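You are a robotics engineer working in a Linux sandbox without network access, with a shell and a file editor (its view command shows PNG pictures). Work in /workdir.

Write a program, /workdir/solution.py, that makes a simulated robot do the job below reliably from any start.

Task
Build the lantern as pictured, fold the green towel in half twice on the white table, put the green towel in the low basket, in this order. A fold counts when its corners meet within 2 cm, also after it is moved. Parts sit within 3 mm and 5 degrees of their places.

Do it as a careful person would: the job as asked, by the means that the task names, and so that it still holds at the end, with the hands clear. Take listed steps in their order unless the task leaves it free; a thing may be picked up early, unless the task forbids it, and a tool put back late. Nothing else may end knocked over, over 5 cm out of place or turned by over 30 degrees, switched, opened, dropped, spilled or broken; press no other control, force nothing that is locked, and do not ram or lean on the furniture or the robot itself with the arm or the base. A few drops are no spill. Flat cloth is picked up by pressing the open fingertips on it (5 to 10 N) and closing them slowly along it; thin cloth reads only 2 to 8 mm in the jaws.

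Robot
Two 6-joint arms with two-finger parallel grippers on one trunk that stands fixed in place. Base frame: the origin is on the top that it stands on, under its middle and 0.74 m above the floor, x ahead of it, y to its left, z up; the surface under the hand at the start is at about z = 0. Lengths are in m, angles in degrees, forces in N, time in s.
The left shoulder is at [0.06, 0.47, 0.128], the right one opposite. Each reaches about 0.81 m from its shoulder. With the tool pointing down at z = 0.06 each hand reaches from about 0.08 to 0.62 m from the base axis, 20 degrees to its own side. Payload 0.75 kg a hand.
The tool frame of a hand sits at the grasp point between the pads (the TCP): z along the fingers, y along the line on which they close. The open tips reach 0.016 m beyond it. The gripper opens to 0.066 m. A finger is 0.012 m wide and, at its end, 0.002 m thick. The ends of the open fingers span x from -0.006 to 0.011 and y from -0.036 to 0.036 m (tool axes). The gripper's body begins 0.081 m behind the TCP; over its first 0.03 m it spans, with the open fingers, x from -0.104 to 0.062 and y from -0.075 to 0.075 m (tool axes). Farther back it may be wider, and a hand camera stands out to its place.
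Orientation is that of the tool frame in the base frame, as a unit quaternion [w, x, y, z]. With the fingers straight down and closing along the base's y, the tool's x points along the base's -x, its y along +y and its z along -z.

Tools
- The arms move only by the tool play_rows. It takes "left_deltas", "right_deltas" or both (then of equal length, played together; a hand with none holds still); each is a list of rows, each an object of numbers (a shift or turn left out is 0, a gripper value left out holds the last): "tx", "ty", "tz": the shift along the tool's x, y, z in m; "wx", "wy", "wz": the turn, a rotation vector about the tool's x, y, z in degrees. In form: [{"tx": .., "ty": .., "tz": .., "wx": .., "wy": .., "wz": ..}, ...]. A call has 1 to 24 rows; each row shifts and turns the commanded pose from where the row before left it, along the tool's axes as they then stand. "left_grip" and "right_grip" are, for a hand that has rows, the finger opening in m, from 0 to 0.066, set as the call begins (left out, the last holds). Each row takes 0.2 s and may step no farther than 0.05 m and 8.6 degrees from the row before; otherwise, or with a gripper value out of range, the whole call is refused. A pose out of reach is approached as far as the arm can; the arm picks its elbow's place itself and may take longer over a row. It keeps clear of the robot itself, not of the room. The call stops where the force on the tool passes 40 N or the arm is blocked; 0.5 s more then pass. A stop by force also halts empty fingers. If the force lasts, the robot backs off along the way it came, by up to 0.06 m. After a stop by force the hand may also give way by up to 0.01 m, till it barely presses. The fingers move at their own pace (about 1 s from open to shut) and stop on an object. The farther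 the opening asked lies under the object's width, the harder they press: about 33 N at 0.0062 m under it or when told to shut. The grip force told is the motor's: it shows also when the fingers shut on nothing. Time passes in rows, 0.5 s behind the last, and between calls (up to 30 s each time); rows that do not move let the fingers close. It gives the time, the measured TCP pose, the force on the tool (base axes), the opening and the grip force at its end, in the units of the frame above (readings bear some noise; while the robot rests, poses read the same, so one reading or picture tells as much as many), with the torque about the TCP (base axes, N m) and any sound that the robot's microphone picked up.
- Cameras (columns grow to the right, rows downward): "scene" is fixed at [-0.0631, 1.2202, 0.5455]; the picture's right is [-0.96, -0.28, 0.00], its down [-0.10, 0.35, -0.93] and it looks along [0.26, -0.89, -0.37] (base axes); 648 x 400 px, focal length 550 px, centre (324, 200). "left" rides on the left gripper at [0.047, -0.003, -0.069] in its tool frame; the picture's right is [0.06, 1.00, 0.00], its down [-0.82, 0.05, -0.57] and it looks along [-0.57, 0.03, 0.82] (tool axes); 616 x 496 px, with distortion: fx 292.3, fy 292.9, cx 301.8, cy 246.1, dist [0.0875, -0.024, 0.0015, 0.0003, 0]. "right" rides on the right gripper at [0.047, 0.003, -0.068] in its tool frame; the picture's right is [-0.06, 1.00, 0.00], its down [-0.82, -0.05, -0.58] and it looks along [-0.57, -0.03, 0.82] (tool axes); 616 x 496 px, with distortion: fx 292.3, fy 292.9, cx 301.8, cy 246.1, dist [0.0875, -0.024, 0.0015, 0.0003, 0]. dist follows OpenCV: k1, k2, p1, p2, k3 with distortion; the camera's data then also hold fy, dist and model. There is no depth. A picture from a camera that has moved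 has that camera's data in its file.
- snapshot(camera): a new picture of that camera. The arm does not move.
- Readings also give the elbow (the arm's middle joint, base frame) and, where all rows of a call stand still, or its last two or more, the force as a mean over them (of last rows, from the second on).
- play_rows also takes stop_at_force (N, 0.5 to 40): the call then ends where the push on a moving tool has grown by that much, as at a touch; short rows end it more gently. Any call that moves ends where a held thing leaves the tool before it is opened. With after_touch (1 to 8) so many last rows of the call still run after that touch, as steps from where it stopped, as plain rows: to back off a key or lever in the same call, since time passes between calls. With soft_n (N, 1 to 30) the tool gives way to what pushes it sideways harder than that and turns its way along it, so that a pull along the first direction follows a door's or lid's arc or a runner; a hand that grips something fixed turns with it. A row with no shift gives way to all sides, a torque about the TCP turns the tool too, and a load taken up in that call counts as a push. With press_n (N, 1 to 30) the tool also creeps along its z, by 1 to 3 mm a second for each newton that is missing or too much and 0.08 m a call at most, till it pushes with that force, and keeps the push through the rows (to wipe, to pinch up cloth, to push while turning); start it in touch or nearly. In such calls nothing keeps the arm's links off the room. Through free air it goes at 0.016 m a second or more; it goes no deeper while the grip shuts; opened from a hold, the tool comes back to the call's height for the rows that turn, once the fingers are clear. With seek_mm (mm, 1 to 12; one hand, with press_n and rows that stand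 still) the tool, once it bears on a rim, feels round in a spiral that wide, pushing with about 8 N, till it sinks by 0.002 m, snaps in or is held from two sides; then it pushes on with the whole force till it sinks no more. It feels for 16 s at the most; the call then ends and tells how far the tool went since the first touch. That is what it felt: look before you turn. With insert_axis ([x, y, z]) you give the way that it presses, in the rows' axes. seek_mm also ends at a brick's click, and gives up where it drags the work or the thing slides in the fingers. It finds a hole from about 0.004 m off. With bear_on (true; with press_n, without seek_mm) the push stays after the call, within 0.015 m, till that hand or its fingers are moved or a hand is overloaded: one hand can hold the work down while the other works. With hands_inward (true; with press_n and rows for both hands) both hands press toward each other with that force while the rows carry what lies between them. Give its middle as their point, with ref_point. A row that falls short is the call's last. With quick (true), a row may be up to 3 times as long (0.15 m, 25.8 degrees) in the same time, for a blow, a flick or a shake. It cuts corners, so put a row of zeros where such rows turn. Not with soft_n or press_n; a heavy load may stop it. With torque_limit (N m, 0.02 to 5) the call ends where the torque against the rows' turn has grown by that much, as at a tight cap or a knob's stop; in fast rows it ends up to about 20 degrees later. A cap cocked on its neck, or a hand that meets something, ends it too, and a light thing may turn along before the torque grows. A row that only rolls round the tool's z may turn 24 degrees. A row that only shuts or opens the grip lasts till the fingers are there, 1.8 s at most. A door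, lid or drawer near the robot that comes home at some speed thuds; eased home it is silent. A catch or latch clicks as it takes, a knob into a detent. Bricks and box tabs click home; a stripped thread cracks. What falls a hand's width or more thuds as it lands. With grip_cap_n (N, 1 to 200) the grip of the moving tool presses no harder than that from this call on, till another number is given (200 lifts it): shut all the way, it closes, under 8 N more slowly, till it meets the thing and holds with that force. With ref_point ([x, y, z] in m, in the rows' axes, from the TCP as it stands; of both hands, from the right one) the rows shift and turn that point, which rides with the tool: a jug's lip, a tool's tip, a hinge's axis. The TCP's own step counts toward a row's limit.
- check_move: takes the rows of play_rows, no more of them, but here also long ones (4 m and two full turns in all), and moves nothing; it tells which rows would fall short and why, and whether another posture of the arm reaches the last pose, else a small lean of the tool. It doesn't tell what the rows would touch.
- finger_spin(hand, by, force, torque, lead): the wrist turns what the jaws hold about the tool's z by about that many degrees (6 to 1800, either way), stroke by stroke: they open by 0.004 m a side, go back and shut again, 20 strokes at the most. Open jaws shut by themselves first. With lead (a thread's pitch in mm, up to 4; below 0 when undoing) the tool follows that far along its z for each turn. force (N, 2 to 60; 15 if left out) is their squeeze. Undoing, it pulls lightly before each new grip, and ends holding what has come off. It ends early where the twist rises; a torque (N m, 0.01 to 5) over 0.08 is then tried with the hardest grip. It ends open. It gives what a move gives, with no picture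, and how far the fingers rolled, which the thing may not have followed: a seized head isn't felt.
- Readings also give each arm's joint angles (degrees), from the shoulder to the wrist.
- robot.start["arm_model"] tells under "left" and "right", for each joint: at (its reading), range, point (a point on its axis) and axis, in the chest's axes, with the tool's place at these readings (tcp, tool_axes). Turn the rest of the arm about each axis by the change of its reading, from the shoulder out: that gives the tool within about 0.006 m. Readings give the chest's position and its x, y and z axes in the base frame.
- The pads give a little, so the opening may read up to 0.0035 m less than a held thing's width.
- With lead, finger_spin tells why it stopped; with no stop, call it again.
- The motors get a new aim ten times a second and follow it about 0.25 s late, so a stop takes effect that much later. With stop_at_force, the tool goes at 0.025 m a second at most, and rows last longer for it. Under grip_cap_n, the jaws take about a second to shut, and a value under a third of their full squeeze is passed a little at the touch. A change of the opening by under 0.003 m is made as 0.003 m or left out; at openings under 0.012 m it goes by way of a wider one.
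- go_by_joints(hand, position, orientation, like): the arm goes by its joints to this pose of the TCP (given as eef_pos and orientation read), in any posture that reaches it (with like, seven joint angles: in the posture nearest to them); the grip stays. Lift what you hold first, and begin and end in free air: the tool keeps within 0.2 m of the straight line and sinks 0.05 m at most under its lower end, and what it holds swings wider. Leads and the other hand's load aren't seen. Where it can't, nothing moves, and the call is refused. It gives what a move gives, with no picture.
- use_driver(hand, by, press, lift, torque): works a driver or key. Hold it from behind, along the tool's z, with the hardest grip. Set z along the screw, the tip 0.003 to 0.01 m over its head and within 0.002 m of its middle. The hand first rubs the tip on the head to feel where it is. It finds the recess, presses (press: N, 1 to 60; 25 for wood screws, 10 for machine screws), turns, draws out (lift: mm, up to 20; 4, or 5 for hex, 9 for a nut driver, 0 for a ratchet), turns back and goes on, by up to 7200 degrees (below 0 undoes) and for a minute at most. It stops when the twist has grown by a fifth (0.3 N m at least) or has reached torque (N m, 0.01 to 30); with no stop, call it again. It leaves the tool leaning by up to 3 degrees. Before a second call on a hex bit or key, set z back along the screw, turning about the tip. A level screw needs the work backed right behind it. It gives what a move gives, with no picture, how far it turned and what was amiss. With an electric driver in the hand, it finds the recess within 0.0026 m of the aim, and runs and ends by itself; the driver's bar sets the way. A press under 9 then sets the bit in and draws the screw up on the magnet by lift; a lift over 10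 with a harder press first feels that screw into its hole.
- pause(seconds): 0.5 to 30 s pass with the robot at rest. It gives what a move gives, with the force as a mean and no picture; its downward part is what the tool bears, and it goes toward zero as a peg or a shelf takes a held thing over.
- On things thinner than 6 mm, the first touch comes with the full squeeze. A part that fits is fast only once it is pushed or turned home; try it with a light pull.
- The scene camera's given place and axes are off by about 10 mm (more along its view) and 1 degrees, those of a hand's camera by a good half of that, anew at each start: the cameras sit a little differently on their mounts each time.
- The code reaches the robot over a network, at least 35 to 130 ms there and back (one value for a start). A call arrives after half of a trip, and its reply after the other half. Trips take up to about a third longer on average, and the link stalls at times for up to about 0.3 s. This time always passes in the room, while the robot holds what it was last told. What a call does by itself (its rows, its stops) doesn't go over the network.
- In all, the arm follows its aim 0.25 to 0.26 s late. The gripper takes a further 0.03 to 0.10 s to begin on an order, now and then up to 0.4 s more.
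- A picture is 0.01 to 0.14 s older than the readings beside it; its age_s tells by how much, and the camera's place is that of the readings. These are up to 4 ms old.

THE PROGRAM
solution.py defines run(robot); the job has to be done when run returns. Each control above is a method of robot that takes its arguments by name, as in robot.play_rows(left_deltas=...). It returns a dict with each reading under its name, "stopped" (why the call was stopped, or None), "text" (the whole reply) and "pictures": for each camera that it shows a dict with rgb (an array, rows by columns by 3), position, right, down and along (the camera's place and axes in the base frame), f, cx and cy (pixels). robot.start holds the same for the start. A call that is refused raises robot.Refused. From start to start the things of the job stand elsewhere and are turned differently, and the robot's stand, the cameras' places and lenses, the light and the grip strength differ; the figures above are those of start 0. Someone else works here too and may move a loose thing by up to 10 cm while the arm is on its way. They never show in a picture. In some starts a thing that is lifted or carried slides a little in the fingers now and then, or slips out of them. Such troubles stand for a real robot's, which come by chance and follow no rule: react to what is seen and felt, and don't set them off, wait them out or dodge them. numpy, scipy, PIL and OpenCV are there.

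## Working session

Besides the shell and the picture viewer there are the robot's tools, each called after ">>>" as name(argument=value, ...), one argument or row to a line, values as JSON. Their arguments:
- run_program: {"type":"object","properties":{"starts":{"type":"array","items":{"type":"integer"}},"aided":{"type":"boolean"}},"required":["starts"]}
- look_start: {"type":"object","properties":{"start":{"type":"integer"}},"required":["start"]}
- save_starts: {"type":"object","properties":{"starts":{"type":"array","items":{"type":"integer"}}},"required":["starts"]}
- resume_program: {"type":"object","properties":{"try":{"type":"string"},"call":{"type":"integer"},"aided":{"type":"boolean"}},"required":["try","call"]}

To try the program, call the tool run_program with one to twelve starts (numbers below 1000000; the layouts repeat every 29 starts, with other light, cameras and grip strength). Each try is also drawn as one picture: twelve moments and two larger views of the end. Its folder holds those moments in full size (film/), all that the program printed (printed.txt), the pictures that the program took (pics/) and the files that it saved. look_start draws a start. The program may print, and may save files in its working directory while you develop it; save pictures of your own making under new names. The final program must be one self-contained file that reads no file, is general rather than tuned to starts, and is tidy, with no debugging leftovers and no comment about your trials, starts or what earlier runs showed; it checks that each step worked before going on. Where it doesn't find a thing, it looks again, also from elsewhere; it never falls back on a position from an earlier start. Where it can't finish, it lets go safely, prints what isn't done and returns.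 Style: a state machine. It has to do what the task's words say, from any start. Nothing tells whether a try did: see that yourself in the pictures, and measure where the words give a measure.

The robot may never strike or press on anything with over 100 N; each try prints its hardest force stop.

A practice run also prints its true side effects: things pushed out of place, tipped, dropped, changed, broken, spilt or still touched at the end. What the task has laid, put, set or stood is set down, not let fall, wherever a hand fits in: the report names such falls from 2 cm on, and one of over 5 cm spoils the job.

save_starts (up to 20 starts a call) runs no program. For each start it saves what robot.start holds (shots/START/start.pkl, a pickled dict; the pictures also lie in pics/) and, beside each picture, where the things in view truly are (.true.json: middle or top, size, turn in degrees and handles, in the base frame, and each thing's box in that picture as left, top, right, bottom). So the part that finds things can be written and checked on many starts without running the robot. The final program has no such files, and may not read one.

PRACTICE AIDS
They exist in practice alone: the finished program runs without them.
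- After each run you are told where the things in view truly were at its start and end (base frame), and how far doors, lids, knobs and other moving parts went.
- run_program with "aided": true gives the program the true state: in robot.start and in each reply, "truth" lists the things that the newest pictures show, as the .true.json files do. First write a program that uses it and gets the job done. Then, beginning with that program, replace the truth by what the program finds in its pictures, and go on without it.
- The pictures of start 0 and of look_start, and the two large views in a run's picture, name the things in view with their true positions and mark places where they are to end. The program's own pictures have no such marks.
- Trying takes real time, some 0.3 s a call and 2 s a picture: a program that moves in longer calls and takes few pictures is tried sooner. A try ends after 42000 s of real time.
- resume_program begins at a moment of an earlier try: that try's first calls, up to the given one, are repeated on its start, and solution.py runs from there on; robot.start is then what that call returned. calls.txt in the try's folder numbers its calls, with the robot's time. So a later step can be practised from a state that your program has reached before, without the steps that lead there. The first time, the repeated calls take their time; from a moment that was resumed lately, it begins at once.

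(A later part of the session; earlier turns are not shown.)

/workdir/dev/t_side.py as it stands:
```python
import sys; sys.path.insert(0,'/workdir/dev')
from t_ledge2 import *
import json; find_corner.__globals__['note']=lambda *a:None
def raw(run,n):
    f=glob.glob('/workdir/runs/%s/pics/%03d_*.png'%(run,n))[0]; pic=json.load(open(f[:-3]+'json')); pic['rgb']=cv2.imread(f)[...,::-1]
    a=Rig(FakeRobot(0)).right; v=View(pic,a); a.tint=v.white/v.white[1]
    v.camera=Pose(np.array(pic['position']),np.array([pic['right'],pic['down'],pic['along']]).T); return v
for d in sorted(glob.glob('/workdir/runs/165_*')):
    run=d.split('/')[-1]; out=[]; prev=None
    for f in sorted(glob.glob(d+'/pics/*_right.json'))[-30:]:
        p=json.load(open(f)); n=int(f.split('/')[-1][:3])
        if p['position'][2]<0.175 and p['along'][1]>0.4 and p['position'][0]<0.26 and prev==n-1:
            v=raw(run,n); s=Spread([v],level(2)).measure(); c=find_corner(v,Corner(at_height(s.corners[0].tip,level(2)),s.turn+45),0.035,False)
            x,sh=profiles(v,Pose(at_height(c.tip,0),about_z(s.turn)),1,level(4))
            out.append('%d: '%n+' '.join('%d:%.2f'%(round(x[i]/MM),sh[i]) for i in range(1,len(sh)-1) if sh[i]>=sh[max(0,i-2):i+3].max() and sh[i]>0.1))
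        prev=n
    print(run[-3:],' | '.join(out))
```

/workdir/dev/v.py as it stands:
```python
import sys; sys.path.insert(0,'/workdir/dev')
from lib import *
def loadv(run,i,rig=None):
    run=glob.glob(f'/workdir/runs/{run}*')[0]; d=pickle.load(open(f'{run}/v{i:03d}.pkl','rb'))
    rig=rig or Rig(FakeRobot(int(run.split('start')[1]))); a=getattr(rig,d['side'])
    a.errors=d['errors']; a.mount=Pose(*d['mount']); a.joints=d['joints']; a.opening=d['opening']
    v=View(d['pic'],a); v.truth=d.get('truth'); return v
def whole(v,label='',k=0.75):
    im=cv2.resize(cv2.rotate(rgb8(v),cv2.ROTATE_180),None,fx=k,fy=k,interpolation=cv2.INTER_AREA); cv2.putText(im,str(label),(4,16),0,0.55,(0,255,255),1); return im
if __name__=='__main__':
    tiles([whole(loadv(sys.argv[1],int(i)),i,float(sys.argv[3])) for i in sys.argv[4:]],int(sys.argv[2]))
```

```bash
cd /workdir && cat runs/187_start362/printed.txt | head -40; ls runs/187_start362/pics | head -50; cat src/90_job*
```

```text
survey: some of the lantern's parts are not in sight
survey: some of the lantern's parts are not in sight
survey: some of the lantern's parts are not in sight
survey: some of the lantern's parts are not in sight
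Not done: the lantern's foot is not in its place; the lantern's cup is not in its place; the lantern's tealight is not in its place; the lantern's glass is not in its place; the lantern's band is not in its place; the lantern's crown is not in its place; the towel is not folded twice; the towel is not in the basket
000_left.json
000_left.png
000_right.json
000_right.png
000_scene.json
000_scene.png
003_left.json
003_left.png
006_left.json
006_left.png
008_left.json
008_left.png
010_left.json
010_left.png
013_left.json
013_left.png
015_left.json
015_left.png
018_left.json
018_left.png
020_left.json
020_left.png
024_left.json
024_left.png
026_left.json
026_left.png
029_left.json
029_left.png
031_left.json
031_left.png
033_left.json
033_left.png
036_left.json
036_left.png
038_left.json
038_left.png
041_left.json
041_left.png
043_left.json
043_left.png
045_left.json
045_left.png
049_left.json
049_left.png
053_left.json
053_left.png
057_left.json
057_left.png
059_left.json
059_left.png


# ---------------------------------------------------------------- the job

class Job:
    """The state machine. Each state does one step and names the next; trouble leads to its fallback state."""

    FALLBACK = {"survey": "survey", "place_foot": "put_back", "pick_part": "put_back", "stand_part_up": "put_back",
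                "fit_part": "put_back", "check_part": "put_back", "put_back": "put_back", "find_basket": "find_basket",
                "even_end": "even_side", "even_side": "pick_up_towel", "check_basket": "finish", "even_in_basket": "finish"}
    SETBACKS, ATTEMPTS = 16, 10            # allowed for one part or one fold; and how often the towel is handled for a fold
    TOLERANCE = {1: 0.023, 2: 0.045}       # how far apart the corners of a fresh fold may seem to lie
    MEETING = 0.02                         # and how far in the end

    def __init__(self, robot):
        self.rig = Rig(robot)
        self.lantern, self.towel = Lantern(self.rig), None
        self.state, self.setbacks, self.attempts = "survey", 0, 0
        self.parts = list(PARTS)           # still to be put in place
        self.carried = False               # whether the part in turn has been over the lantern
        self.good_folds, self.in_basket = 0, False

    def step(self):
        try:
            self.state = getattr(self, self.state)()
        except (Trouble, self.rig.robot.Refused) as trouble:
            print(f"{self.state}: {trouble}")
            note("TROUBLE", trouble)
            self.setbacks += 5 if self.state in ("survey", "check_fold") else 1     # more looks seldom show more
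            if self.state == "finish":
                self.state = None
            else:
                self.state = self.FALLBACK.get(self.state, "let_go") if self.setbacks <= self.SETBACKS else "finish"

    def park(self, arm, bearing):
        arm.travel(Pose(at_height(arm.shoulder + direction(bearing) * 0.24, 0.24), hand_axes(bearing)), 0.2, OPEN)

    def survey(self):
        self.park(self.rig.right, 40)
        self.lantern.survey()
        self.park(self.rig.left, 0)
        self.lantern.calibrate_other_arm(self.rig.right)
        self.park(self.rig.right, 40)
        return "place_foot"

    def next_part(self):
        self.parts.pop(0)
        self.setbacks, self.carried = 0, False
        return "pick_part" if self.parts else "find_basket"

    def place_foot(self):
        site = self.lantern.site()
        if length((site - self.lantern.places[FOOT])[:2]) > 0.01:
            self.lantern.pick(FOOT)
            self.lantern.set_down(FOOT, site)
            if not self.lantern.find_foot(self.rig.left.look(), 0.006):
                raise Trouble("the foot does not stand where it was set down")
        return self.next_part()

    def pick_part(self):
        self.lantern.pick(self.parts[0])
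        return "stand_part_up" if is_lying(Pose(R=self.lantern.tilt)) else "fit_part"

    def stand_part_up(self):
        self.lantern.set_down(self.parts[0], self.lantern.stood_at)
        return "pick_part"

    def fit_part(self):
        self.carried = True
        self.lantern.fit(self.parts[0])
        return "check_part"

    def check_part(self):
        self.carried = False
        if not self.lantern.is_seated(self.parts[0]):
            raise Trouble(f"the {self.parts[0].name} does not sit in its place")
        self.lantern.accept(self.parts[0])
        return self.next_part()

    def put_back(self):
        fallen = self.lantern.part_lost or self.carried and not self.lantern.is_holding()
        self.lantern.put_back(self.parts[0])
        self.carried, self.lantern.part_lost = fallen, False
        if self.lantern.foot_lost:
            self.lantern.look_for(FOOT)
        if self.parts[0] is FOOT:
            return "place_foot"
        return "check_part" if fallen else "pick_part"

    def find_basket(self):
        self.towel = self.towel or Towel(self.rig, self.lantern.places[FOOT])
        self.towel.find_basket()
        return "look_at_towel"

    def look_at_towel(self):
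        towel = self.towel
        towel.look_over()
        if self.good_folds == 2 and towel.hands.basket.overstep(towel.spread.middle[None]) < 0:
            return "check_basket"
        self.good_folds = min(self.good_folds, towel.folds)
        if towel.folds > self.good_folds:
            return "check_fold"
        if towel.folds == 0 and towel.flaps():
            return "open_flap"
        return "slide_towel" if towel.out_of_place() else ("fold_once", "fold_twice", "even_end")[towel.folds]

    def attempt(self, action):
        """Does something to the towel, unless that has been tried too often."""
        self.attempts += 1
        if self.attempts > self.ATTEMPTS:
            self.setbacks = self.SETBACKS
            raise Trouble("the towel does not do as it should")
        action()

    def open_flap(self):
        self.attempt(self.towel.open_flap)
        return "look_at_towel"

    def slide_towel(self):
        self.attempt(self.towel.slide)
        return "look_at_towel"

    def fold_once(self):
        self.attempt(self.towel.fold_once)
        return "look_at_towel"

    def fold_twice(self):
        self.attempt(self.towel.fold_twice)
        return "look_at_towel"

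    def check_fold(self):
        if self.towel.misfit() > self.TOLERANCE[self.towel.folds]:
            print("check_fold: the corners do not meet")
            return "open_fold"
        self.good_folds, self.setbacks, self.attempts = self.towel.folds, 0, 0
        return "slide_towel" if self.towel.out_of_place() else ("fold_twice", "even_end")[self.good_folds - 1]

    def open_fold(self):
        self.attempt(self.towel.open_fold)
        return "look_at_towel"

    def even_end(self):
        return "even_end" if self.towel.even_up(OPEN_END, 0.0) else "even_side"

    def even_side(self):
        if self.towel.even_up(OPEN_SIDE, 0.0):
            return "even_side"
        return "slide_towel" if self.towel.out_of_place() else "pick_up_towel"

    def pick_up_towel(self):
        self.attempt(self.towel.pick_up)
        return "lay_in_basket"

    def lay_in_basket(self):
        self.towel.lay_in()
        return "check_basket"

    def check_basket(self):
        self.in_basket = self.towel.lies_in_basket()
        return "even_in_basket" if self.in_basket else "finish"

    def even_in_basket(self):
        return "even_in_basket" if self.towel.even_up(OPEN_END, Basket.FLOOR) else "finish"

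    def let_go(self):
        self.towel.hands.let_go()
        return "find_basket" if self.good_folds == 2 else "look_at_towel"

    def finish(self):
        """Frees both hands, takes them out of the way and tells what is left undone."""
        undone = [f"the lantern's {shape.name} is not in its place" for shape in self.parts]
        undone += ["the towel is not folded twice"] * (self.good_folds < 2) + ["the towel is not in the basket"] * (not self.in_basket)
        if self.in_basket and self.towel.ledges.get(OPEN_END, [np.inf])[-1] > self.MEETING:
            undone.append("the corners of the towel are not seen to meet")
        print("Not done: " + "; ".join(undone) if undone else "Done.")
        if self.towel:
            self.towel.hands.let_go()
        elif self.lantern.held is not None:
            self.lantern.put_back(self.parts[0])
        self.park(self.rig.left, -20)
        self.park(self.rig.right, 20)


def run(robot):
    job = Job(robot)
    while job.state:
        job.step()
```

```bash
cd /workdir && cat src/40_parts.py
```

```text
# ---------------------------------------------------------------- finding the lantern's parts

class Shape:
    """A part as a solid of revolution. Walls and rims are (radius, height) in mm; a negative radius faces inward."""

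    def __init__(self, name, colour, outer, rims, inner=((0, 0),), glossy=False):
        self.name, self.colour, self.rims, self.glossy = name, np.array(colour), np.array(rims) * MM, glossy
        outer, inner = np.array(outer) * MM, np.array(inner) * MM
        self.radius, self.height = outer.max(0)
        self.doubt = 0.00033 / self.radius         # how much too high or low it may seem to stand
        self.levels = np.unique(np.r_[np.arange(0, self.height, MM), outer[:, 1], inner[:, 1]])
        self.outer, self.inner = (np.interp(self.levels, wall[:, 1], wall[:, 0]) for wall in (outer, inner))

    def met_at(self, eye, points):
        """How far along the way from the eye to each point the solid is first met; infinite where it is not."""
        rays = points - eye
        share = (self.levels - eye[2]) / rays[:, 2:]
        radius = np.hypot(eye[0] + rays[:, :1] * share, eye[1] + rays[:, 1:2] * share)
        return np.where((self.inner <= radius) & (radius <= self.outer) & (share > 0), share, np.inf).min(1)

    def silhouette(self, eye):
        """Points on the outline as seen from the eye, with the directions along it and away from the solid."""
        spokes = np.array([direction(angle) for angle in range(0, 360, 4)])
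        points = [spokes * abs(radius) + UP * height for radius, height in self.rims]
        away = [spokes * np.sign(radius) for radius, _ in self.rims]
        along = [np.cross(UP, spokes)] * len(self.rims)
        if self.height > 2 * self.radius and length(eye[:2]) > self.radius:
            heights = np.arange(0.003, self.height - 0.002, 0.0025)[:, None]
            for side in (1, -1):
                spoke = direction(heading(eye) + side * np.degrees(np.arccos(self.radius / length(eye[:2]))))
                points.append(spoke * self.radius + UP * heights)
                away.append(spoke + 0 * heights)
                along.append(UP + 0 * heights)
        points, along, away = map(np.vstack, (points, along, away))
        free = np.isinf(self.met_at(eye, points + away * 0.0002))
        keep = free | (self is TEALIGHT)           # its wax also stands out against its own metal side
        return points[keep], along[keep], away[keep], free[keep]


# Colours are red, green, blue and coolness; the last tells wax and bright brass from the white table.
TABLE_COLOUR, BROWN = np.array([0.85, 0.85, 0.85, 1.0]), (0.08, 0.04, 0.02, 0.3)
FOOT = Shape("foot", BROWN, [(44, 0), (44, 5.5), (30, 14), (30, 17), (37, 21), (37, 24), (27.6, 24.1), (27.6, 30)],
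             [(44, 0), (44, 5.5), (37, 24), (27.6, 30)], [(0, 24), (23.2, 24.1)])
CUP = Shape("cup", (1.0, 0.55, 0.4, 0.22), [(22.5, 0), (22.5, 14)], [(22.5, 0), (22.5, 14)], [(0, 4), (19.7, 4.1)],
            glossy=True)
TEALIGHT = Shape("tealight", (1.0, 0.95, 0.85, 0.6), [(18.4, 0), (18.4, 16.6)], [(18.4, 16.6)])
GLASS = Shape("glass", (0.32, 0.12, 0.06, 0.3), [(31, 0), (31, 70)], [(31, 0), (31, 70)], glossy=True)
BAND = Shape("band", BROWN, [(35, 0), (35, 16)], [(35, 0), (35, 16), (-31.7, 0), (-31.7, 16)], [(31.7, 0)])
CROWN = Shape("crown", BROWN, [(27.3, 0), (27.3, 5.9), (32, 6), (32, 16.6), (21.5, 25)],
              [(27.3, 0), (32, 6), (32, 16.6), (21.5, 25)], [(13, 0)])
PARTS = (FOOT, CUP, TEALIGHT, GLASS, BAND, CROWN)


class Outline:
    """The edges that a part should show in a view, and the colour in which each stands out from what is behind it."""

    def __init__(self, view, shape, pose, others, close=False):
        points, along, away, free = shape.silhouette(pose.inward(view.camera.p))
        behind, nearest = np.tile(TABLE_COLOUR, (len(points), 1)), np.full(len(points), np.inf)
        for other, place in others.items():
            met = other.met_at(place.inward(view.camera.p), place.inward(pose.outward(points + away * MM)))
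            behind[met < nearest], nearest = other.colour, np.minimum(met, nearest)
        step = (behind - shape.colour) / (np.minimum(behind, shape.colour) + 0.06) * (free | np.isinf(nearest))[:, None]
        pixels, ahead, beside = (view.project(pose.outward(points + 0.0001 * shift)) for shift in (0, along, away))
        normals = unit(ahead - pixels)[:, ::-1] * [1, -1]
        normals *= np.sign(((beside - pixels) * normals).sum(1, keepdims=True))
        if close and shape is TEALIGHT:            # brightness gives a finer edge, but may rise or fall there
            outside, inside = (sample(view.light, pixels + side * 2.5 * normals)[:, 1] for side in (1, -1))
            clear = np.abs(outside - inside) > 0.12 * inside
            step[clear] = np.outer(np.sign(outside - inside), [0, 0.6, 0, 0])[clear]
        strongest = np.eye(4)[np.abs(step).argmax(1)]
        keep = (nearest > 1) & (np.abs(step).max(1) > 0.3)
        self.whole = len(points)
        self.points, self.pixels, self.normals = points[keep], pixels[keep], normals[keep]
        self.mix, self.strength = (strongest * np.sign(step))[keep], np.abs(step).max(1)[keep]


class Sighting:
    """A part's outline fitted to a picture."""

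    def __init__(self, view, shape, pose, match, extent):
        self.view, self.shape, self.pose = view, shape, pose
        self.match = match                 # share of the visible outline that lies on edges
        self.extent = extent               # share of the whole outline that does
        self.in_camera = view.camera.inverse() * pose

    def at_level(self, z):
        """The part's place if it stands on this level; its distance is what a picture tells least well."""
        ray = self.pose.outward(UP * self.shape.height / 2) - self.view.camera.p
        return self.pose.p + ray * (z - self.pose.p[2]) / ray[2]


def best_shift(view, shape, guess, others, shifts, pitch):
    """The guess moved by that one of the shifts at which the outline matches the picture best."""
    outline = Outline(view, shape, guess, others)
    every = slice(None, None, len(outline.points) // 45 + 1)
    normals, mix = outline.normals[every], outline.mix[every]
    pixels = view.project(guess.outward(outline.points[every]) + shifts[:, None])
    reach = max(2.5, 0.8 * pitch * view.focal[0] / length(guess.p - view.camera.p))
    outside, inside = ((sample(view.channels, pixels + side * reach * normals) * mix).sum(2) for side in (1, -1))
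    step = np.log((np.abs(outside) + 0.04) / (np.abs(inside) + 0.04)) * mix.sum(1) / np.log1p(outline.strength[every])
    shown = view.shows(pixels)
    return guess.shifted(shifts[((np.clip(step, -0.7, 0.7) * shown).sum(1) / (shown.sum(1) + 6)).argmax()])


def search_table(view, shape, guess, others, slack):
    if len(Outline(view, shape, guess, others).points) < 14:
        return guess
    return best_shift(view, shape, guess, others, Chart((-slack, -slack), (slack, slack), 0.003).points().reshape(-1, 3), 0.003)


def search_near(view, shape, guess, others, slack):
    ray = guess.p - view.camera.p
    pixel = length(ray) / view.focal[0]
    across = unit(np.cross(ray, view.camera.R[:, 1]))
    aside = np.linspace(-slack, slack, min(2 * int(slack / pixel / 2.5) + 3, 41))
    deeper = np.linspace(-1.5 * slack, 1.5 * slack, 2 * int(slack / pixel * shape.radius / length(ray) / 2) + 3)
    grid = np.stack(np.meshgrid(aside, aside, deeper), -1).reshape(-1, 3)
    shifts = grid @ np.array([across, np.cross(across, unit(ray)), unit(ray)])
    return best_shift(view, shape, guess, others, shifts, aside[1] - aside[0])


def sight(view, shape, guess, others=None, slack=0.0, lean=0.3, least=0.6):
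    """Fits a part near a guessed pose that may be off by `slack` and tilted by `lean`; None if it is not there."""
    others = others or {}
    middle = view.camera.inward(guess.p)
    if middle[2] < 0.5 * length(middle) or len(Outline(view, shape, guess, others).points) < 14:
        return None
    start = pose = search_near(view, shape, guess, others, slack) if slack else guess
    prior, change = np.array([1 / 6, 1 / 6, 1 / 6, 1 / lean, 1 / lean]), np.zeros(5)

    def placed(change):
        return start * Pose.of(np.r_[change, 0])

    for reach in (6, 4, 2, 2):
        outline = Outline(view, shape, pose, others, close=reach == 2)
        if len(outline.points) < 14:
            return None
        found, contrast = find_steps(view.channels, outline.pixels, outline.normals, outline.mix, reach)
        found -= outline.normals * outline.mix[:, 3:]          # a colour spreads by about a pixel
        shown = view.shows(outline.pixels) & view.shows(found)
        good = shown & (contrast > (0.008 if shape.glossy else 0.04) * outline.strength)

        def gaps(change):
            return ((view.project(placed(change).outward(outline.points)) - found) * outline.normals).sum(1)

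        misfit = gaps(change)
        slopes = np.stack([(gaps(change + 0.01 * axis) - misfit) / 0.01 for axis in np.eye(5)], 1)
        step = np.zeros(5)
        for scale in (reach, reach / 2, reach / 3, reach / 4):
            weights = good / (1 + ((misfit + slopes @ step) / scale) ** 2)
            step = -np.linalg.solve(slopes.T * weights @ slopes + np.diag(prior ** 2),
                                    slopes.T @ (weights * misfit) + prior ** 2 * change)
        change = change + step
        pose = placed(change)
    hits = (good & (np.abs(gaps(change)) < 0.6 + 0.0003 * view.focal[0] / middle[2])).sum()
    if hits < 14 or hits < least * shown.sum():
        return None
    return Sighting(view, shape, pose, hits / shown.sum(), hits / outline.whole)


def is_warm(light):
    return light[..., 0] > 1.6 * light[..., 2] + 0.004


def colour_fits(sighting):
    """Whether the picture has the part's colour where the fitted part is, and not where it is open."""
    view, shape, pose = sighting.view, sighting.shape, sighting.pose
    points = np.array([direction(angle) * share * shape.radius + UP * shape.height * 0.8
                       for share in np.linspace(0.1, 0.95, 12) for angle in range(0, 360, 20)])
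    pixels = view.project(pose.outward(points))
    shown = view.shows(pixels)
    solid = np.isfinite(shape.met_at(pose.inward(view.camera.p), points))[shown]
    light = sample(view.light, pixels)[shown]
    if solid.sum() < 12:
        return False
    red, green, blue = np.median(light[solid], axis=0)
    if shape is TEALIGHT:
        return red > 0.2 and 0.55 * red < blue < red and np.std(light[:, 1]) < 0.3 * green
    if shape is GLASS:                     # much of it may only mirror the room
        return np.mean((light[:, 0] > 0.13) & (light[:, 0] > 2.5 * light[:, 1])) > 0.2
    if np.mean(is_warm(light) == solid) < 0.8:
        return False
    if shape is CUP:
        return green > 0.035 and green > 5 * blue and red < 2.7 * green
    return red < 0.17


def patches(view, shapes):
    """For each patch in the view that has the colour and size of one of these parts: the part and where its middle would be."""
    chart = Chart(view.camera.p - 0.6, view.camera.p + 0.6, 0.003)
    image, valid = view.from_above(chart, 0.015)
    red, blue = image[..., 0], image[..., 2]
    warm = cv2.morphologyEx(np.uint8(is_warm(image) & valid), cv2.MORPH_CLOSE, disc(2))
    bright = blurred(red, 1.5)
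    waxy = (blurred(blue, 1.0) < 0.88 * blurred(red, 1.0)) & (blue > 0.65 * red) & (blue > 0.25)
    pale = np.uint8((waxy | (bright > 1.08 * cv2.morphologyEx(bright, cv2.MORPH_OPEN, disc(11)) + 0.03) & (blue > 0.4)) & valid)
    for mask, kinds in ((warm, set(shapes) - {TEALIGHT}), (cv2.erode(pale, disc(3)), set(shapes) & {TEALIGHT})):
        for contour in cv2.findContours(mask, cv2.RETR_EXTERNAL, cv2.CHAIN_APPROX_NONE)[0]:
            (column, row), radius = cv2.minEnclosingCircle(contour)
            ray = at_height(chart.place([row, column]), 0.015) - view.camera.p
            yield {shape: view.camera.p + ray * (shape.height / 2 - view.camera.p[2]) / ray[2] for shape in kinds
                   if (0.2 if shape is TEALIGHT else 0.6) < radius * chart.step / shape.radius < (3.2 if shape is GLASS else 1.8)}


def clearest(sightings):
    return max(filter(None, sightings), key=lambda s: s.match + 0.2 * s.extent, default=None)


def spot_parts(view, shapes, slack):
    """Sightings of these parts, standing anywhere on the table in the view."""
    sightings = []
    for patch in patches(view, shapes):
        found = [sight(view, shape, Pose(at_height(middle, 0)), slack=0.015 + 0.2 * slack, least=0.72) for shape, middle in patch.items()]
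        sightings.append(clearest(s for s in found if s and s.extent > 0.45 and abs(s.pose.p[2]) < slack and colour_fits(s)))
    return list(filter(None, sightings))


def spot_lying(view, shape):
    """The pose of a tall part that lies on its side in the view, or None."""
    found = [sight(view, shape, Pose(at_height(patch[shape], shape.radius) - axis * shape.height / 2, tipped(axis)),
                   slack=0.012, lean=8, least=0.72)
             for patch in patches(view, [shape]) if patch for axis in map(direction, range(0, 180, 15))]
    best = clearest(s for s in found if s and s.extent > 0.6 and abs(s.pose.tilt() - 90) < 8
                    and abs(s.pose.outward(UP * shape.height / 2)[2] - shape.radius) < 0.012 and colour_fits(s))
    return best and Pose(at_height(best.pose.p, shape.radius), tipped(at_height(best.pose.R[:, 2], 0)))


def agreed(sightings, within):
    """Of the sightings of each part, those that agree best on where it stands."""
    kept = []
    for shape in PARTS:
        own = [s for s in sightings if s.shape is shape]
        groups = [[s for s in own if length(s.pose.p - middle.pose.p) < within] for middle in own]
        kept += max(groups, key=lambda group: sum(s.match * s.extent for s in group), default=[])
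    return kept


def calibrate(arms, sightings, known):
    """Fits the arms' errors so that all sightings of a part meet on the table; gives the parts' places."""
    shapes = [shape for shape in PARTS if shape not in known and any(s.shape is shape for s in sightings)]
    views = list({id(s.view): s.view for s in sightings}.values())
    spread = np.tile([3, 3, 3, 3, 3, 3, 2, 2, 2, 0.3, 0.3, 0.3], len(arms))
    middles = np.array([s.in_camera.outward(UP * s.shape.height / 2) for s in sightings])
    ranges = np.linalg.norm(middles, axis=1)
    radii = np.array([s.shape.radius * s.view.focal[0] for s in sightings]) / ranges
    weights = np.array([min(1.0, s.extent + 0.1) ** 2 for s in sightings])[:, None]

    def unpack(values):
        errors = dict(zip(arms, values[:len(spread)].reshape(-1, 12)))
        places = values[len(spread):-1].reshape(-1, 2) * MM
        return errors, {**known, **{shape: at_height(xy, 0) for shape, xy in zip(shapes, places)}}

    def misfit(values):
        errors, places = unpack(values)
        cameras = {id(v): v.arm.true_pose(v.joints, errors[v.arm]) * v.arm.mount for v in views}
        expected = np.array([cameras[id(s.view)].inward(places[s.shape] + UP * s.shape.height / 2) for s in sightings])
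        aside = (unit(expected) - unit(middles)) / 0.003
        size = (np.log(np.linalg.norm(expected, axis=1) / ranges) * radii - values[-1]) / 0.4
        return np.r_[(np.c_[aside, size] * weights).ravel(), values[:len(spread)] / spread, values[-1] / 0.3]

    start = [np.median([s.pose.p[:2] for s in sightings if s.shape is shape], axis=0) / MM for shape in shapes]
    values = np.concatenate([arm.errors for arm in arms] + start + [[0.0]])
    for loss, scale in (("soft_l1", 3.0), ("cauchy", 2.0)):
        fit = least_squares(misfit, values, loss=loss, f_scale=scale, max_nfev=25)
        values = fit.x
    errors, places = unpack(values)
    for arm in arms:
        arm.errors = errors[arm]
    return places


def is_green(light):
    return (light[..., 1] > 1.22 * light[..., 0]) & (light[..., 1] > 1.08 * light[..., 2]) & (light[..., 1] > 0.04)


class Ground:
    """A map of the table round the parts: where it is bare, and where other things stand."""

    def __init__(self, views, parts, shoulder):
        self.chart = chart = Chart((-0.1, -0.2), (0.8, 0.85), 0.005)
        points = chart.points()
        seen, bare, green = np.zeros((3, *chart.shape))
        for view in views:
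            covered = np.zeros((view.height, view.width), np.uint8)
            for shape, place in parts.items():
                hull = [place + direction(angle) * (shape.radius + 0.012) + UP * height
                        for angle in range(0, 360, 20) for height in (0, shape.height)]
                if view.camera.inward(place)[2] > 0.1:
                    cv2.fillConvexPoly(covered, cv2.convexHull(np.int32(view.project(np.array(hull)))), 1)
            pixels = view.project(points)
            light = sample(view.light, pixels)
            valid = view.shows(pixels) & (sample(covered, pixels) == 0) & (np.linalg.norm(points - view.camera.p, axis=2) < 0.62)
            seen += valid
            bare += valid & (light.min(2) > 0.3) & (light.min(2) > 0.75 * light.max(2))
            green += valid & is_green(light)
        towel = cv2.morphologyEx(np.uint8(green > 0.5 * seen), cv2.MORPH_OPEN, disc(2))
        self.towel_side = points[towel > 0, 1].max(initial=chart.low[1])
        taken = (bare + green < 0.7 * seen) & (cv2.dilate(towel, disc(3)) == 0)
        base = np.linalg.norm(points[..., :2] - shoulder[:2], axis=2) < 0.14
        taken = cv2.morphologyEx(np.uint8(taken & ~base), cv2.MORPH_OPEN, np.ones((2, 2)))
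        self.room = (cv2.distanceTransform(1 - taken, cv2.DIST_L2, 5) - cv2.distanceTransform(taken, cv2.DIST_L2, 5)) * chart.step
        self.bare_room = cv2.distanceTransform(np.uint8((seen > 0) & (taken == 0) & ~base), cv2.DIST_L2, 5) * chart.step
```

```bash
cd /workdir && sed -n 1,190p src/50_lantern.py
```

```text
# ---------------------------------------------------------------- building the lantern

SEAT = {FOOT: 0.0, CUP: 0.024, TEALIGHT: 0.0287, GLASS: 0.024, BAND: 0.024, CROWN: 0.088}    # above the table
MOUTH = {FOOT: 0.0, CUP: 0.030, TEALIGHT: 0.038, GLASS: 0.030, BAND: 0.094, CROWN: 0.094}   # where it enters
# Where the fingertips take each part: how far ahead of them its axis is, their height on it and its width there.
# The band is wider than the jaws open, so it is taken by a chord.
GRIP = {FOOT: (0.0, 0.025, 0.055), CUP: (0.0, 0.008, 0.045), TEALIGHT: (0.0, 0.010, 0.038),
        GLASS: (0.0, 0.050, 0.062), BAND: (0.019, 0.003, 0.065), CROWN: (0.0, 0.008, 0.064)}
BAND_SQUEEZE = 0.0626                                      # a harder grip would shoot it out of the jaws
CLEAR_HEIGHT = 0.135

# Looks over the left arm's side of the table: bearing, reach, height, yaw from the bearing, lean.
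SURVEY = [(-35, 0.33, 0.23, 0, 15), (-65, 0.33, 0.23, 0, 10), (-75, 0.17, 0.22, -15, -3), (-35, 0.16, 0.22, 0, -3),
          (5, 0.17, 0.22, 10, -3), (0, 0.33, 0.23, 0, 15), (-5, 0.36, 0.21, -75, 10), (-25, 0.44, 0.20, -110, 5),
          (-55, 0.42, 0.20, 80, 10), (-65, 0.30, 0.19, 60, 20)]
SURVEY_AGAIN = [(-45, 0.42, 0.2, 20, 10), (-20, 0.42, 0.2, 0, 10), (5, 0.42, 0.2, 10, 10), (25, 0.28, 0.22, 0, 5),
                (-15, 0.25, 0.2, 30, 0), (-55, 0.24, 0.2, -30, 0), (-70, 0.38, 0.2, -50, 5), (-80, 0.26, 0.2, -45, 5),
                (-40, 0.30, 0.2, 150, 0), (-60, 0.44, 0.2, 0, 5)]


def hand_hull(opening):
    """Points on the outside of the hand, tool frame."""
    half = opening / 2 / MM
    fingers = [(x + (x - 2.5) * share * 1.3, side * (half + 3 + 19 * share), 16 - 44 * share)
               for x in (-6, 2.5, 11) for side in (1, -1) for share in (0, 0.25, 0.5, 1, 1.5)]
    body = [(x, y, -81) for x in (-35, 0, 35) for y in (-75, -40, 0, 40, 75)]
    ends = [(x, y, z) for x, z in ((-104, -81), (-70, -81), (45, -52), (66, -62)) for y in (-25, 0, 25)]
    return np.array(fingers + body + ends) * MM


def clearance(points, posts):
    """Least distance of points from upright posts (x, y, radius, height)."""
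    aside = np.linalg.norm(points[:, None, :2] - posts[:, :2], axis=2) - posts[:, 2]
    above = points[:, 2:] - posts[:, 3]
    return np.where((aside > 0) & (above > 0), np.hypot(aside, above), np.maximum(aside, above)).min()


def is_lying(part):
    return part.tilt() > 45


class Lantern:
    """The left arm's work: it finds the parts and fits them together one by one."""

    def __init__(self, rig):
        self.rig, self.arm = rig, rig.left
        self.places = {}                   # where each loose part, and the foot, stands
        self.fitted = []                   # parts that sit on the foot
        self.views, self.ground = [], None
        self.held = None                   # pose of the part in the hand, tool frame
        self.taken_at = None               # the hand's pose when it took that part
        self.width, self.lean, self.tries = 0.0, 0.0, 0
        self.tilt = np.eye(3)              # of the part in turn, if it lies askew or on its side
        self.stood_at = None               # where that part last stood upright on the table
        self.foot_lost = self.part_lost = False

    def stack(self, foot=None):
        foot = self.places[FOOT] if foot is None else foot
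        return {shape: Pose(foot + UP * SEAT[shape]) for shape in [FOOT] + self.fitted}

    def standing(self, but=None):
        things = {**{shape: Pose(place) for shape, place in self.places.items()}, **self.stack()}
        return {shape: pose for shape, pose in things.items() if shape is not but}

    def look_around(self, stations):
        views = []
        for bearing, reach, height, yaw, lean in stations:
            place = at_height(self.arm.shoulder + direction(bearing) * reach, height)
            self.arm.travel(Pose(place, hand_axes(bearing + yaw, lean)), CLEAR_HEIGHT, OPEN)
            views.append(self.arm.look())
        return views

    def sightings_in(self, views, slack):
        for view in views:
            view.place()
        found = [sight(view, shape, Pose(place), self.standing(but=shape), slack, least=0.72)
                 for view in views for shape, place in self.places.items()]
        return [s for s in found if s and s.extent > 0.4 and colour_fits(s)]

    def survey(self):
        """Finds all parts and calibrates the left arm on them."""
        views = self.look_around(SURVEY)
        self.arm.get_to_know_camera(views)
        for slack, stations in ((0.06, []), (0.015, []), (0.015, SURVEY_AGAIN)):
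            views += self.look_around(stations)
            for view in views:
                view.place()
            sightings = agreed([s for view in views for s in spot_parts(view, PARTS, slack)], 1.2 * slack)
            if len(sightings) < 6:
                raise Trouble("hardly any of the lantern's parts are in sight")
            self.places = calibrate([self.arm], sightings, {})
            if slack < 0.05 and len(self.places) == len(PARTS):
                self.views = views
                return
        raise Trouble("some of the lantern's parts are not in sight")

    def calibrate_other_arm(self, arm):
        """The right arm looks at the same parts, so that both arms agree on where things are."""
        nearest = sorted(self.places.values(), key=lambda place: place[1])
        views = []
        for i, (bearing, reach, height, twist) in enumerate([(55, 0.33, 0.25, 0), (70, 0.45, 0.17, -35), (62, 0.56, 0.24, 35),
                                                             (50, 0.52, 0.27, -30), (72, 0.55, 0.16, 30), (65, 0.42, 0.30, 0),
                                                             (72, 0.37, 0.17, 30)]):
            place = at_height(arm.shoulder + direction(bearing) * reach, height)
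            pose = arm.viewpoint(place, nearest[i % 3], twist)
            if arm.reaches(pose):
                arm.go(pose, OPEN)
                views.append(arm.look())
        arm.get_to_know_camera(views)
        for view in views:
            view.place()
        sightings = [s for view in views for s in spot_parts(view, PARTS, 0.08)]
        sightings = [s for s in sightings if length(s.pose.p - self.places[s.shape]) < 0.11]
        if len(sightings) < 3:
            raise Trouble("the right hand does not see the lantern's parts")
        calibrate([arm], sightings, self.places)
        sightings = self.sightings_in(self.views + views, 0.01)
        self.places.update(calibrate([self.arm, arm], sightings, {}))
        for view in self.views:
            view.place()
        self.ground = Ground(self.views, self.places, self.arm.shoulder)

    def gripping(self, shape, part, yaw, lean):
        """The hand's pose when it holds a part that has this pose; yaw and lean count as if the part stood upright."""
        ahead, height, _ = GRIP[shape]
        height += 0.004 * np.sin(np.radians(abs(lean)))
        return part.shifted(-UP * 0.007 * is_lying(part)) * tips_at(UP * height - direction(yaw) * ahead, hand_axes(yaw, lean))

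    def opening_for(self, shape):
        return min(OPEN, GRIP[shape][2] + 0.012)

    def rated_ways(self, shape, part, yaws, leans, headroom=0.06):
        """The yaws and leans at which the hand can take a part that has this pose, rated by their ease and the room round it."""
        posts = [(*pose.p[:2], other.radius, pose.p[2] + other.height) for other, pose in self.standing(but=shape).items()
                 if length((pose.p - part.p)[:2]) > 0.015]
        base = self.arm.shoulder[:2]
        posts = np.array(posts + [(*base, 0.11, 0.012), (*base, 0.06, 0.2), (0, 0, 0.05, 0.5)])
        hull, bearing = hand_hull(self.opening_for(shape)), self.arm.bearing(part.p)
        ways = []
        for lean in leans:
            for yaw in yaws:
                pose = self.gripping(shape, part, yaw, lean)
                joints = [self.arm.joints_for(p, margin=5) for p in (pose, pose.shifted(UP * headroom))]
                if all(q is not None and q[2] > 36 for q in joints):
                    points = pose.outward(hull)
                    room = min(clearance(points, posts), 0.02) + min(self.ground.chart.lookup(self.ground.room, points).min(), 0.01)
                    awkward = 0.7 * abs(lean + 10) if shape is BAND else (0.5 if lean < 0 else 0.2) * abs(lean)
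                    ways.append((room / MM - awkward - 0.04 * abs(wrapped(yaw - bearing)), yaw, lean))
        return ways

    def best_way(self, shape, part, leans, headroom=0.06, pitch=10):
        """The best of yaws that lie `pitch` apart; each new try turns them on, so that the fingers meet other spots."""
        bearing, widest = self.arm.bearing(part.p), 160 if shape is BAND else 130
        turns = wrapped(np.arange(0, 360, pitch) + 0.4 * pitch * self.tries - bearing)
        ways = self.rated_ways(shape, part, bearing + turns[np.abs(turns) < widest], leans, headroom)
        if not ways:
            raise Trouble(f"the {shape.name} is out of reach")
        return max(ways)[1:]

    def way_to_lying(self, shape, part):
        """The end of a lying part that is to be its foot, and the yaw and lean that let the hand stand it up."""
        ways = []
        for end in (part, Pose(part.outward(UP * shape.height), tipped(-part.R[:, 2]))):
            for side, lean in np.ndindex(2, 4):
                yaw, lean = heading(end.R[:, 2]) + 180 * side, (40 + 5 * lean) * (1 - 2 * side)
                if self.rated_ways(shape, Pose(self.stood_at), self.arm.bearing(self.stood_at) + np.arange(-120, 121, 20), [lean]):
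                    remote = length(end.p - self.stood_at) / 0.008         # a thing topples away from where it stood
                    ways += [(merit - remote, *way, end) for merit, *way in self.rated_ways(shape, end, [yaw], [lean])]
        if not ways:
            raise Trouble(f"the {shape.name} lies out of reach")
        return max(ways, key=lambda way: way[0])[1:]

    def find_foot(self, view, slack, in_hand=None):
        """Sights the foot under the parts that sit on it; a large slack searches the table round about."""
        def others(foot):
            things = {**self.standing(), **self.stack(foot), **(in_hand or {})}
            return {shape: pose for shape, pose in things.items() if shape is not FOOT}

        place = self.places[FOOT]
        if slack > 0.02:
            place = search_table(view, FOOT, Pose(place), others(place), slack).p
        found = sight(view, FOOT, Pose(place), others(place), min(slack, 0.012), least=0.75)
        if found and found.extent > 0.2 and abs(found.pose.p[2]) < 0.006:
            self.places[FOOT], self.foot_lost = found.pose.p, False
            note("foot", found.pose.p / MM, found)
            return True
        return False
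```

```bash
cd /workdir && cat dev/t_survey.py dev/t_wide.py dev/pm.py; cat runs/187_start362/calls.txt | cut -c1-150 | head -40
```

```text
import sys; sys.path.insert(0,'/workdir/dev')
from v import *
run=sys.argv[1]; n=int(sys.argv[2]); rig=Rig(FakeRobot(int(run.split('start')[1])))
e=pickle.load(open(f'/workdir/runs/{run}/v{n:03d}.pkl','rb'))
vs=[loadv(run,i,rig) for i in range(int(sys.argv[3]),int(sys.argv[4]))]
rig.left.errors=e['errors']; rig.left.mount=Pose(*e['mount']); print(e['errors'])
for i,v in enumerate(vs):
    v.place(); print(i,[(s.shape.name,(s.pose.p*1e3).round().astype(int).tolist(),round(s.match,2),round(s.extent,2)) for s in spot_parts(v,PARTS,0.015)])
tiles([whole(v,i,0.5) for i,v in enumerate(vs[:12])],4)
# the uppermost corner in the check of the first fold, with a wider search
exec(open('/workdir/dev/t_side.py').read().split('for d in sorted')[0])
import re
def vw(d,n):
    k=pickle.load(open(d+'/v%03d.pkl'%n,'rb')); a=getattr(Rig(FakeRobot(0)),k['side'])
    a.joints,a.opening,a.errors,a.mount=k['joints'],k['opening'],k['errors'],Pose(*k['mount']); v=View(k['pic'],a); a.tint=v.white/v.white[1]; return v
if __name__=='__main__':
  for d in sorted(sum([glob.glob('/workdir/runs/%s_*'%a) for a in sys.argv[1:]],[])):
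    L=open(d+'/notes.txt').read().split('\n'); out=[]
    for i,l in enumerate(L):
        if l.startswith('spread'): folds=int(l.split()[1])
        if l.startswith('misfit'):
            n=int(L[i-3].split()[1]); f=[float(x) for x in re.findall(r'-?\d+\.\d*',L[i-1])]; v=vw(d,n)
            g=Corner([f[0]*MM,f[1]*MM,level(2*folds)],(f[2]+f[3])/2); r=[]
            for s in (0.035,0.07):
                c=find_corner(v,g,s); r.append(None if c is None else tuple(int(x) for x in ((c.tip-g.tip)[:2]/MM).round()))
            out.append('%d%s'%(folds,l.split()[1][0])+(' ok' if r[1] and r[0] and np.abs(np.subtract(*r)).max()<3 else ' %s %s'%tuple(r)))
    print(d[-12:],*out,sep=' | ',flush=True)
import sys,glob,cv2,numpy as np
run,cols,k=sys.argv[1],int(sys.argv[2]),float(sys.argv[3]); ims=[]
for n in sys.argv[4:]:
    im=cv2.imread(glob.glob('/workdir/runs/%s/pics/%03d_*.png'%(run,int(n)))[0]); im=cv2.resize(cv2.rotate(im,cv2.ROTATE_180),None,fx=k,fy=k,interpolation=cv2.INTER_AREA)
    im=np.uint8(np.clip(im*(215/np.percentile(im,95)),0,255)); cv2.putText(im,n,(4,16),0,0.55,(0,255,255),1); ims.append(im)
ims+=[ims[0]*0]*(-len(ims)%cols); cv2.imwrite('/workdir/out/m.png',np.vstack([np.hstack(ims[i:i+cols]) for i in range(0,len(ims),cols)]))
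1 2.2 s play_rows
2 4.2 s play_rows
3 4.3 s snapshot
4 6.0 s play_rows
5 6.2 s snapshot
6 8.0 s play_rows
7 8.1 s snapshot
8 10.4 s play_rows
9 10.6 s snapshot
10 12.6 s play_rows
11 12.7 s snapshot
12 14.4 s play_rows
13 14.5 s snapshot
14 17.9 s play_rows
15 18.1 s snapshot
16 20.5 s play_rows
17 20.6 s snapshot
18 25.5 s play_rows
19 26.7 s play_rows
20 26.8 s snapshot
21 28.9 s play_rows
22 29.0 s snapshot
23 39.5 s play_rows
24 39.8 s snapshot
25 41.6 s play_rows
26 41.8 s snapshot
27 43.4 s play_rows
28 43.5 s snapshot
29 45.8 s play_rows
30 45.9 s snapshot
31 47.7 s play_rows
32 47.8 s snapshot
33 51.3 s play_rows
34 51.4 s snapshot
35 53.2 s play_rows
36 53.3 s snapshot
37 55.0 s play_rows
38 55.1 s snapshot
39 59.9 s play_rows
40 63.0 s play_rows
```

```bash
cd /workdir && python3 dev/pm.py 187_start362 4 0.6 3 6 8 10 13 15 18 20 24 26 29 31; cat src/20_camera.py; cat runs/187_start362/pics/003_left.json | head -50; ls runs/187_start362
```

```text
# ---------------------------------------------------------------- pictures

def sample(image, pixels):
    pixels = np.asarray(pixels, np.float32)
    if pixels.ndim == 2:
        return sample(image, pixels[:, None])[:, 0]
    return cv2.remap(image, pixels[..., 0], pixels[..., 1], cv2.INTER_LINEAR, borderMode=cv2.BORDER_REPLICATE)


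def blurred(image, sigma):
    return cv2.GaussianBlur(image, (0, 0), sigma)


def disc(radius):
    return cv2.getStructuringElement(cv2.MORPH_ELLIPSE, (2 * radius + 1, 2 * radius + 1))


def find_steps(image, pixels, normals, mix, reach):
    """The clearest rise of a mix of colours along each normal: its place, and its slope against the darker side."""
    steps = np.arange(-reach - 2.5, reach + 2.51, 0.5)
    profile = (sample(image, pixels[:, None] + normals[:, None] * steps[:, None]) * mix[..., None, :]).sum(2)
    rise = profile[:, 5:-3] - profile[:, 3:-5]
    before, peak, after = rise[:, :-2], rise[:, 1:-1], rise[:, 2:]
    darker = np.minimum(np.abs(profile[:, :-10]), np.abs(profile[:, 10:]))
    contrast = peak / (darker + 0.02) * ((peak >= before) & (peak >= after))
    offset = steps[5:-5] + 0.25 * (before - after) / np.minimum(before - 2 * peak + after, -1e-9)
    best = np.arange(len(pixels)), contrast.argmax(1)
    return pixels + normals * np.clip(offset[best], -reach, reach)[:, None], contrast[best]


# Outline of a finger as its camera sees it (mm, tool frame, y from the pad outward):
# the far edge, the end and the near edge.
FINGER_EDGES = np.array([[[-20.56, 4.87, -33.32], [-1.90, -0.36, 16.0]],
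                         [[-1.48, -0.14, 16.0], [6.24, -0.10, 16.0]],
                         [[7.20, 4.14, 13.89], [16.44, 20.54, -28.34]]])


def finger_points(points, side, opening):
    return (np.asarray(points) * MM + [0, opening / 2, 0]) * [1, side, 1]


class View:
    """A picture of a hand camera, with the readings that tell where it was taken from."""

    def __init__(self, picture, arm):
        self.arm, self.joints, self.opening = arm, arm.joints, arm.opening
        self.focal = np.array([picture["f"], picture["fy"]])
        self.centre = np.array([picture["cx"], picture["cy"]]) - 0.5
        self.lens = np.array(picture["dist"], float)
        self.light = blurred((picture["rgb"].astype(np.float32) / 255) ** 2.2, 0.7)
        self.height, self.width = self.light.shape[:2]
        self.white = np.median(self.light[self.light[..., 1] >= np.percentile(self.light[..., 1], 85)], axis=0)
        self.light /= self.white
        coolness = np.clip(blurred((self.light[..., 2] + 0.03) / (self.light[..., 0] + 0.03), 0.7), 0.6, 1.05) ** 3
        self.channels = np.dstack([self.light, coolness])
        self.place()

    def place(self):
        """Takes the camera's pose and the fingers' outline from the arm's present calibration."""
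        self.tool = self.arm.true_pose(self.joints)
        self.camera = self.tool * self.arm.mount
        far, _, near = FINGER_EDGES
        outline = np.array([far[0] + (far[0] - far[1]) * 0.6, far[1], near[0] + [-1, -4.5, 3], near[1],
                            near[1] + [4, 15, -6], near[1] + [4, 70, -6], [-20, 70, -50]])
        outline = np.vstack([np.linspace(a, b, 8) for a, b in zip(outline, np.roll(outline, -1, 0))])
        fingers = np.zeros((self.height, self.width), np.uint8)
        for side in (1, -1):
            points = self.arm.mount.inward(finger_points(outline, side, self.opening))
            cv2.fillPoly(fingers, [np.int32(self.pixels(points))], 1)
        self.clear = 1 - cv2.dilate(fingers, disc(5)).astype(np.float32)
        self.clear[:3] = self.clear[-3:] = self.clear[:, :3] = self.clear[:, -3:] = 0

    def pixels(self, points):
        """Pixels of points in the camera's frame."""
        depth = np.maximum(points[..., 2], 1e-3)
        x, y = np.clip(points[..., 0] / depth, -4, 4), np.clip(points[..., 1] / depth, -4, 4)
        k1, k2, p1, p2, k3 = self.lens
        r2 = np.minimum(x * x + y * y, 2.2)
        gain = 1 + r2 * (k1 + r2 * (k2 + r2 * k3))
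        bent = [x * gain + 2 * p1 * x * y + p2 * (r2 + 2 * x * x), y * gain + p1 * (r2 + 2 * y * y) + 2 * p2 * x * y]
        return np.stack(bent, -1) * self.focal + self.centre

    def project(self, points):
        return self.pixels(self.camera.inward(points))

    def shows(self, pixels):
        return sample(self.clear, pixels) > 0.99

    def from_above(self, chart, z=0.0):
        """The picture laid on the level z as a chart, and where that is valid."""
        pixels = self.project(chart.points(z))
        return sample(self.light, pixels), self.shows(pixels)


class Chart:
    """A grid on the table; rows run along x, columns along y."""

    def __init__(self, low, high, step):
        self.low, self.step = np.array(low[:2], float), step
        self.shape = tuple(np.ceil((np.array(high[:2]) - self.low) / step).astype(int))

    def points(self, z=0.0):
        xy = self.place(np.moveaxis(np.indices(self.shape), 0, -1))
        return np.dstack([xy, np.full(self.shape, z)])

    def place(self, cells):
        return self.low + np.asarray(cells) * self.step

    def cell(self, points):
        return (np.asarray(points)[..., :2] - self.low) / self.step

    def lookup(self, image, points):
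        return sample(image.astype(np.float32), self.cell(points)[..., ::-1])


def find_mount(views, nominal):
    """Where the camera sits on the hand, from the outline of the open fingers."""
    view = views[0]
    image = np.mean([v.light for v in views], axis=0)

    def outline(start):
        shares = [np.linspace(start, 0.94, 24), np.linspace(0.25, 0.75, 6), np.linspace(0.06, 1 - start, 24)]
        points = np.vstack([a + (b - a) * s[:, None] for (a, b), s in zip(FINGER_EDGES, shares)])
        ahead = points + np.vstack([np.tile(unit(b - a), (len(s), 1)) for (a, b), s in zip(FINGER_EDGES, shares)])
        both = [np.vstack([finger_points(p, side, view.opening) for side in (1, -1)]) for p in (points, ahead)]
        return both[0], both[1], np.repeat([1, -1], len(points))[:, None]

    def mount(error):
        return Pose(nominal.p + error[:3] * MM, turned(error[3:]) @ nominal.R)

    def drawn(error, points, ahead, sides):
        pixels = view.pixels(mount(error).inward(points))
        along = unit(view.pixels(mount(error).inward(ahead)) - pixels)
        return pixels, along[:, ::-1] * [1, -1] * sides

    shifts = np.mgrid[-22:23:2, -16:17:2, -22:23:2].reshape(3, -1).T
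    tips = outline(0.45)
    normals = drawn(np.zeros(6), *tips)[1]
    pixels = view.pixels(nominal.inward(tips[0][None] - shifts[:, None] * MM))
    bright = blurred(np.clip(image[..., 1] / 0.25, 0, 1), 2.5)
    score = (sample(bright, pixels + 5 * normals) - sample(bright, pixels - 5 * normals)).mean(1)
    error = np.r_[shifts[score.argmax()], 0.0, 0.0, 0.0]
    for start, reach in ((0.45, 9), (0.25, 6), (0.06, 4), (0.06, 2)):
        edges = outline(start)
        pixels, normals = drawn(error, *edges)
        found, contrast = find_steps(image, pixels, normals, np.full(3, 1 / 3), reach)
        good = (contrast > 0.4) & (found > 3).all(1) & (found < [view.width - 4, view.height - 4]).all(1)

        def misfit(e):
            gaps = ((drawn(e, *edges)[0] - found) * normals).sum(1)
            return np.r_[gaps[good] / 0.6, e[:3] / 8, e[3:] / 0.7]

        fit = least_squares(misfit, error, loss="cauchy")
        error = fit.x
    if (np.abs(fit.fun[:-6]) < 1).sum() < 55:
        raise Trouble("the fingers do not stand out in the pictures")
    return mount(error)

{"position": [0.2757, 0.3152, 0.2834], "right": [0.5235, 0.8519, -0.0181], "down": [0.552, -0.3228, 0.7688], "along": [0.6491, -0.4125, -0.6392], "f": 292.3, "cx": 301.8, "cy": 246.1, "fy": 292.9, "dist": [0.0875, -0.024, 0.0015, 0.0003, 0], "model": "radial", "age_s": 0.09}calls.txt
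film
film.png
pics
printed.txt
solution.py
```

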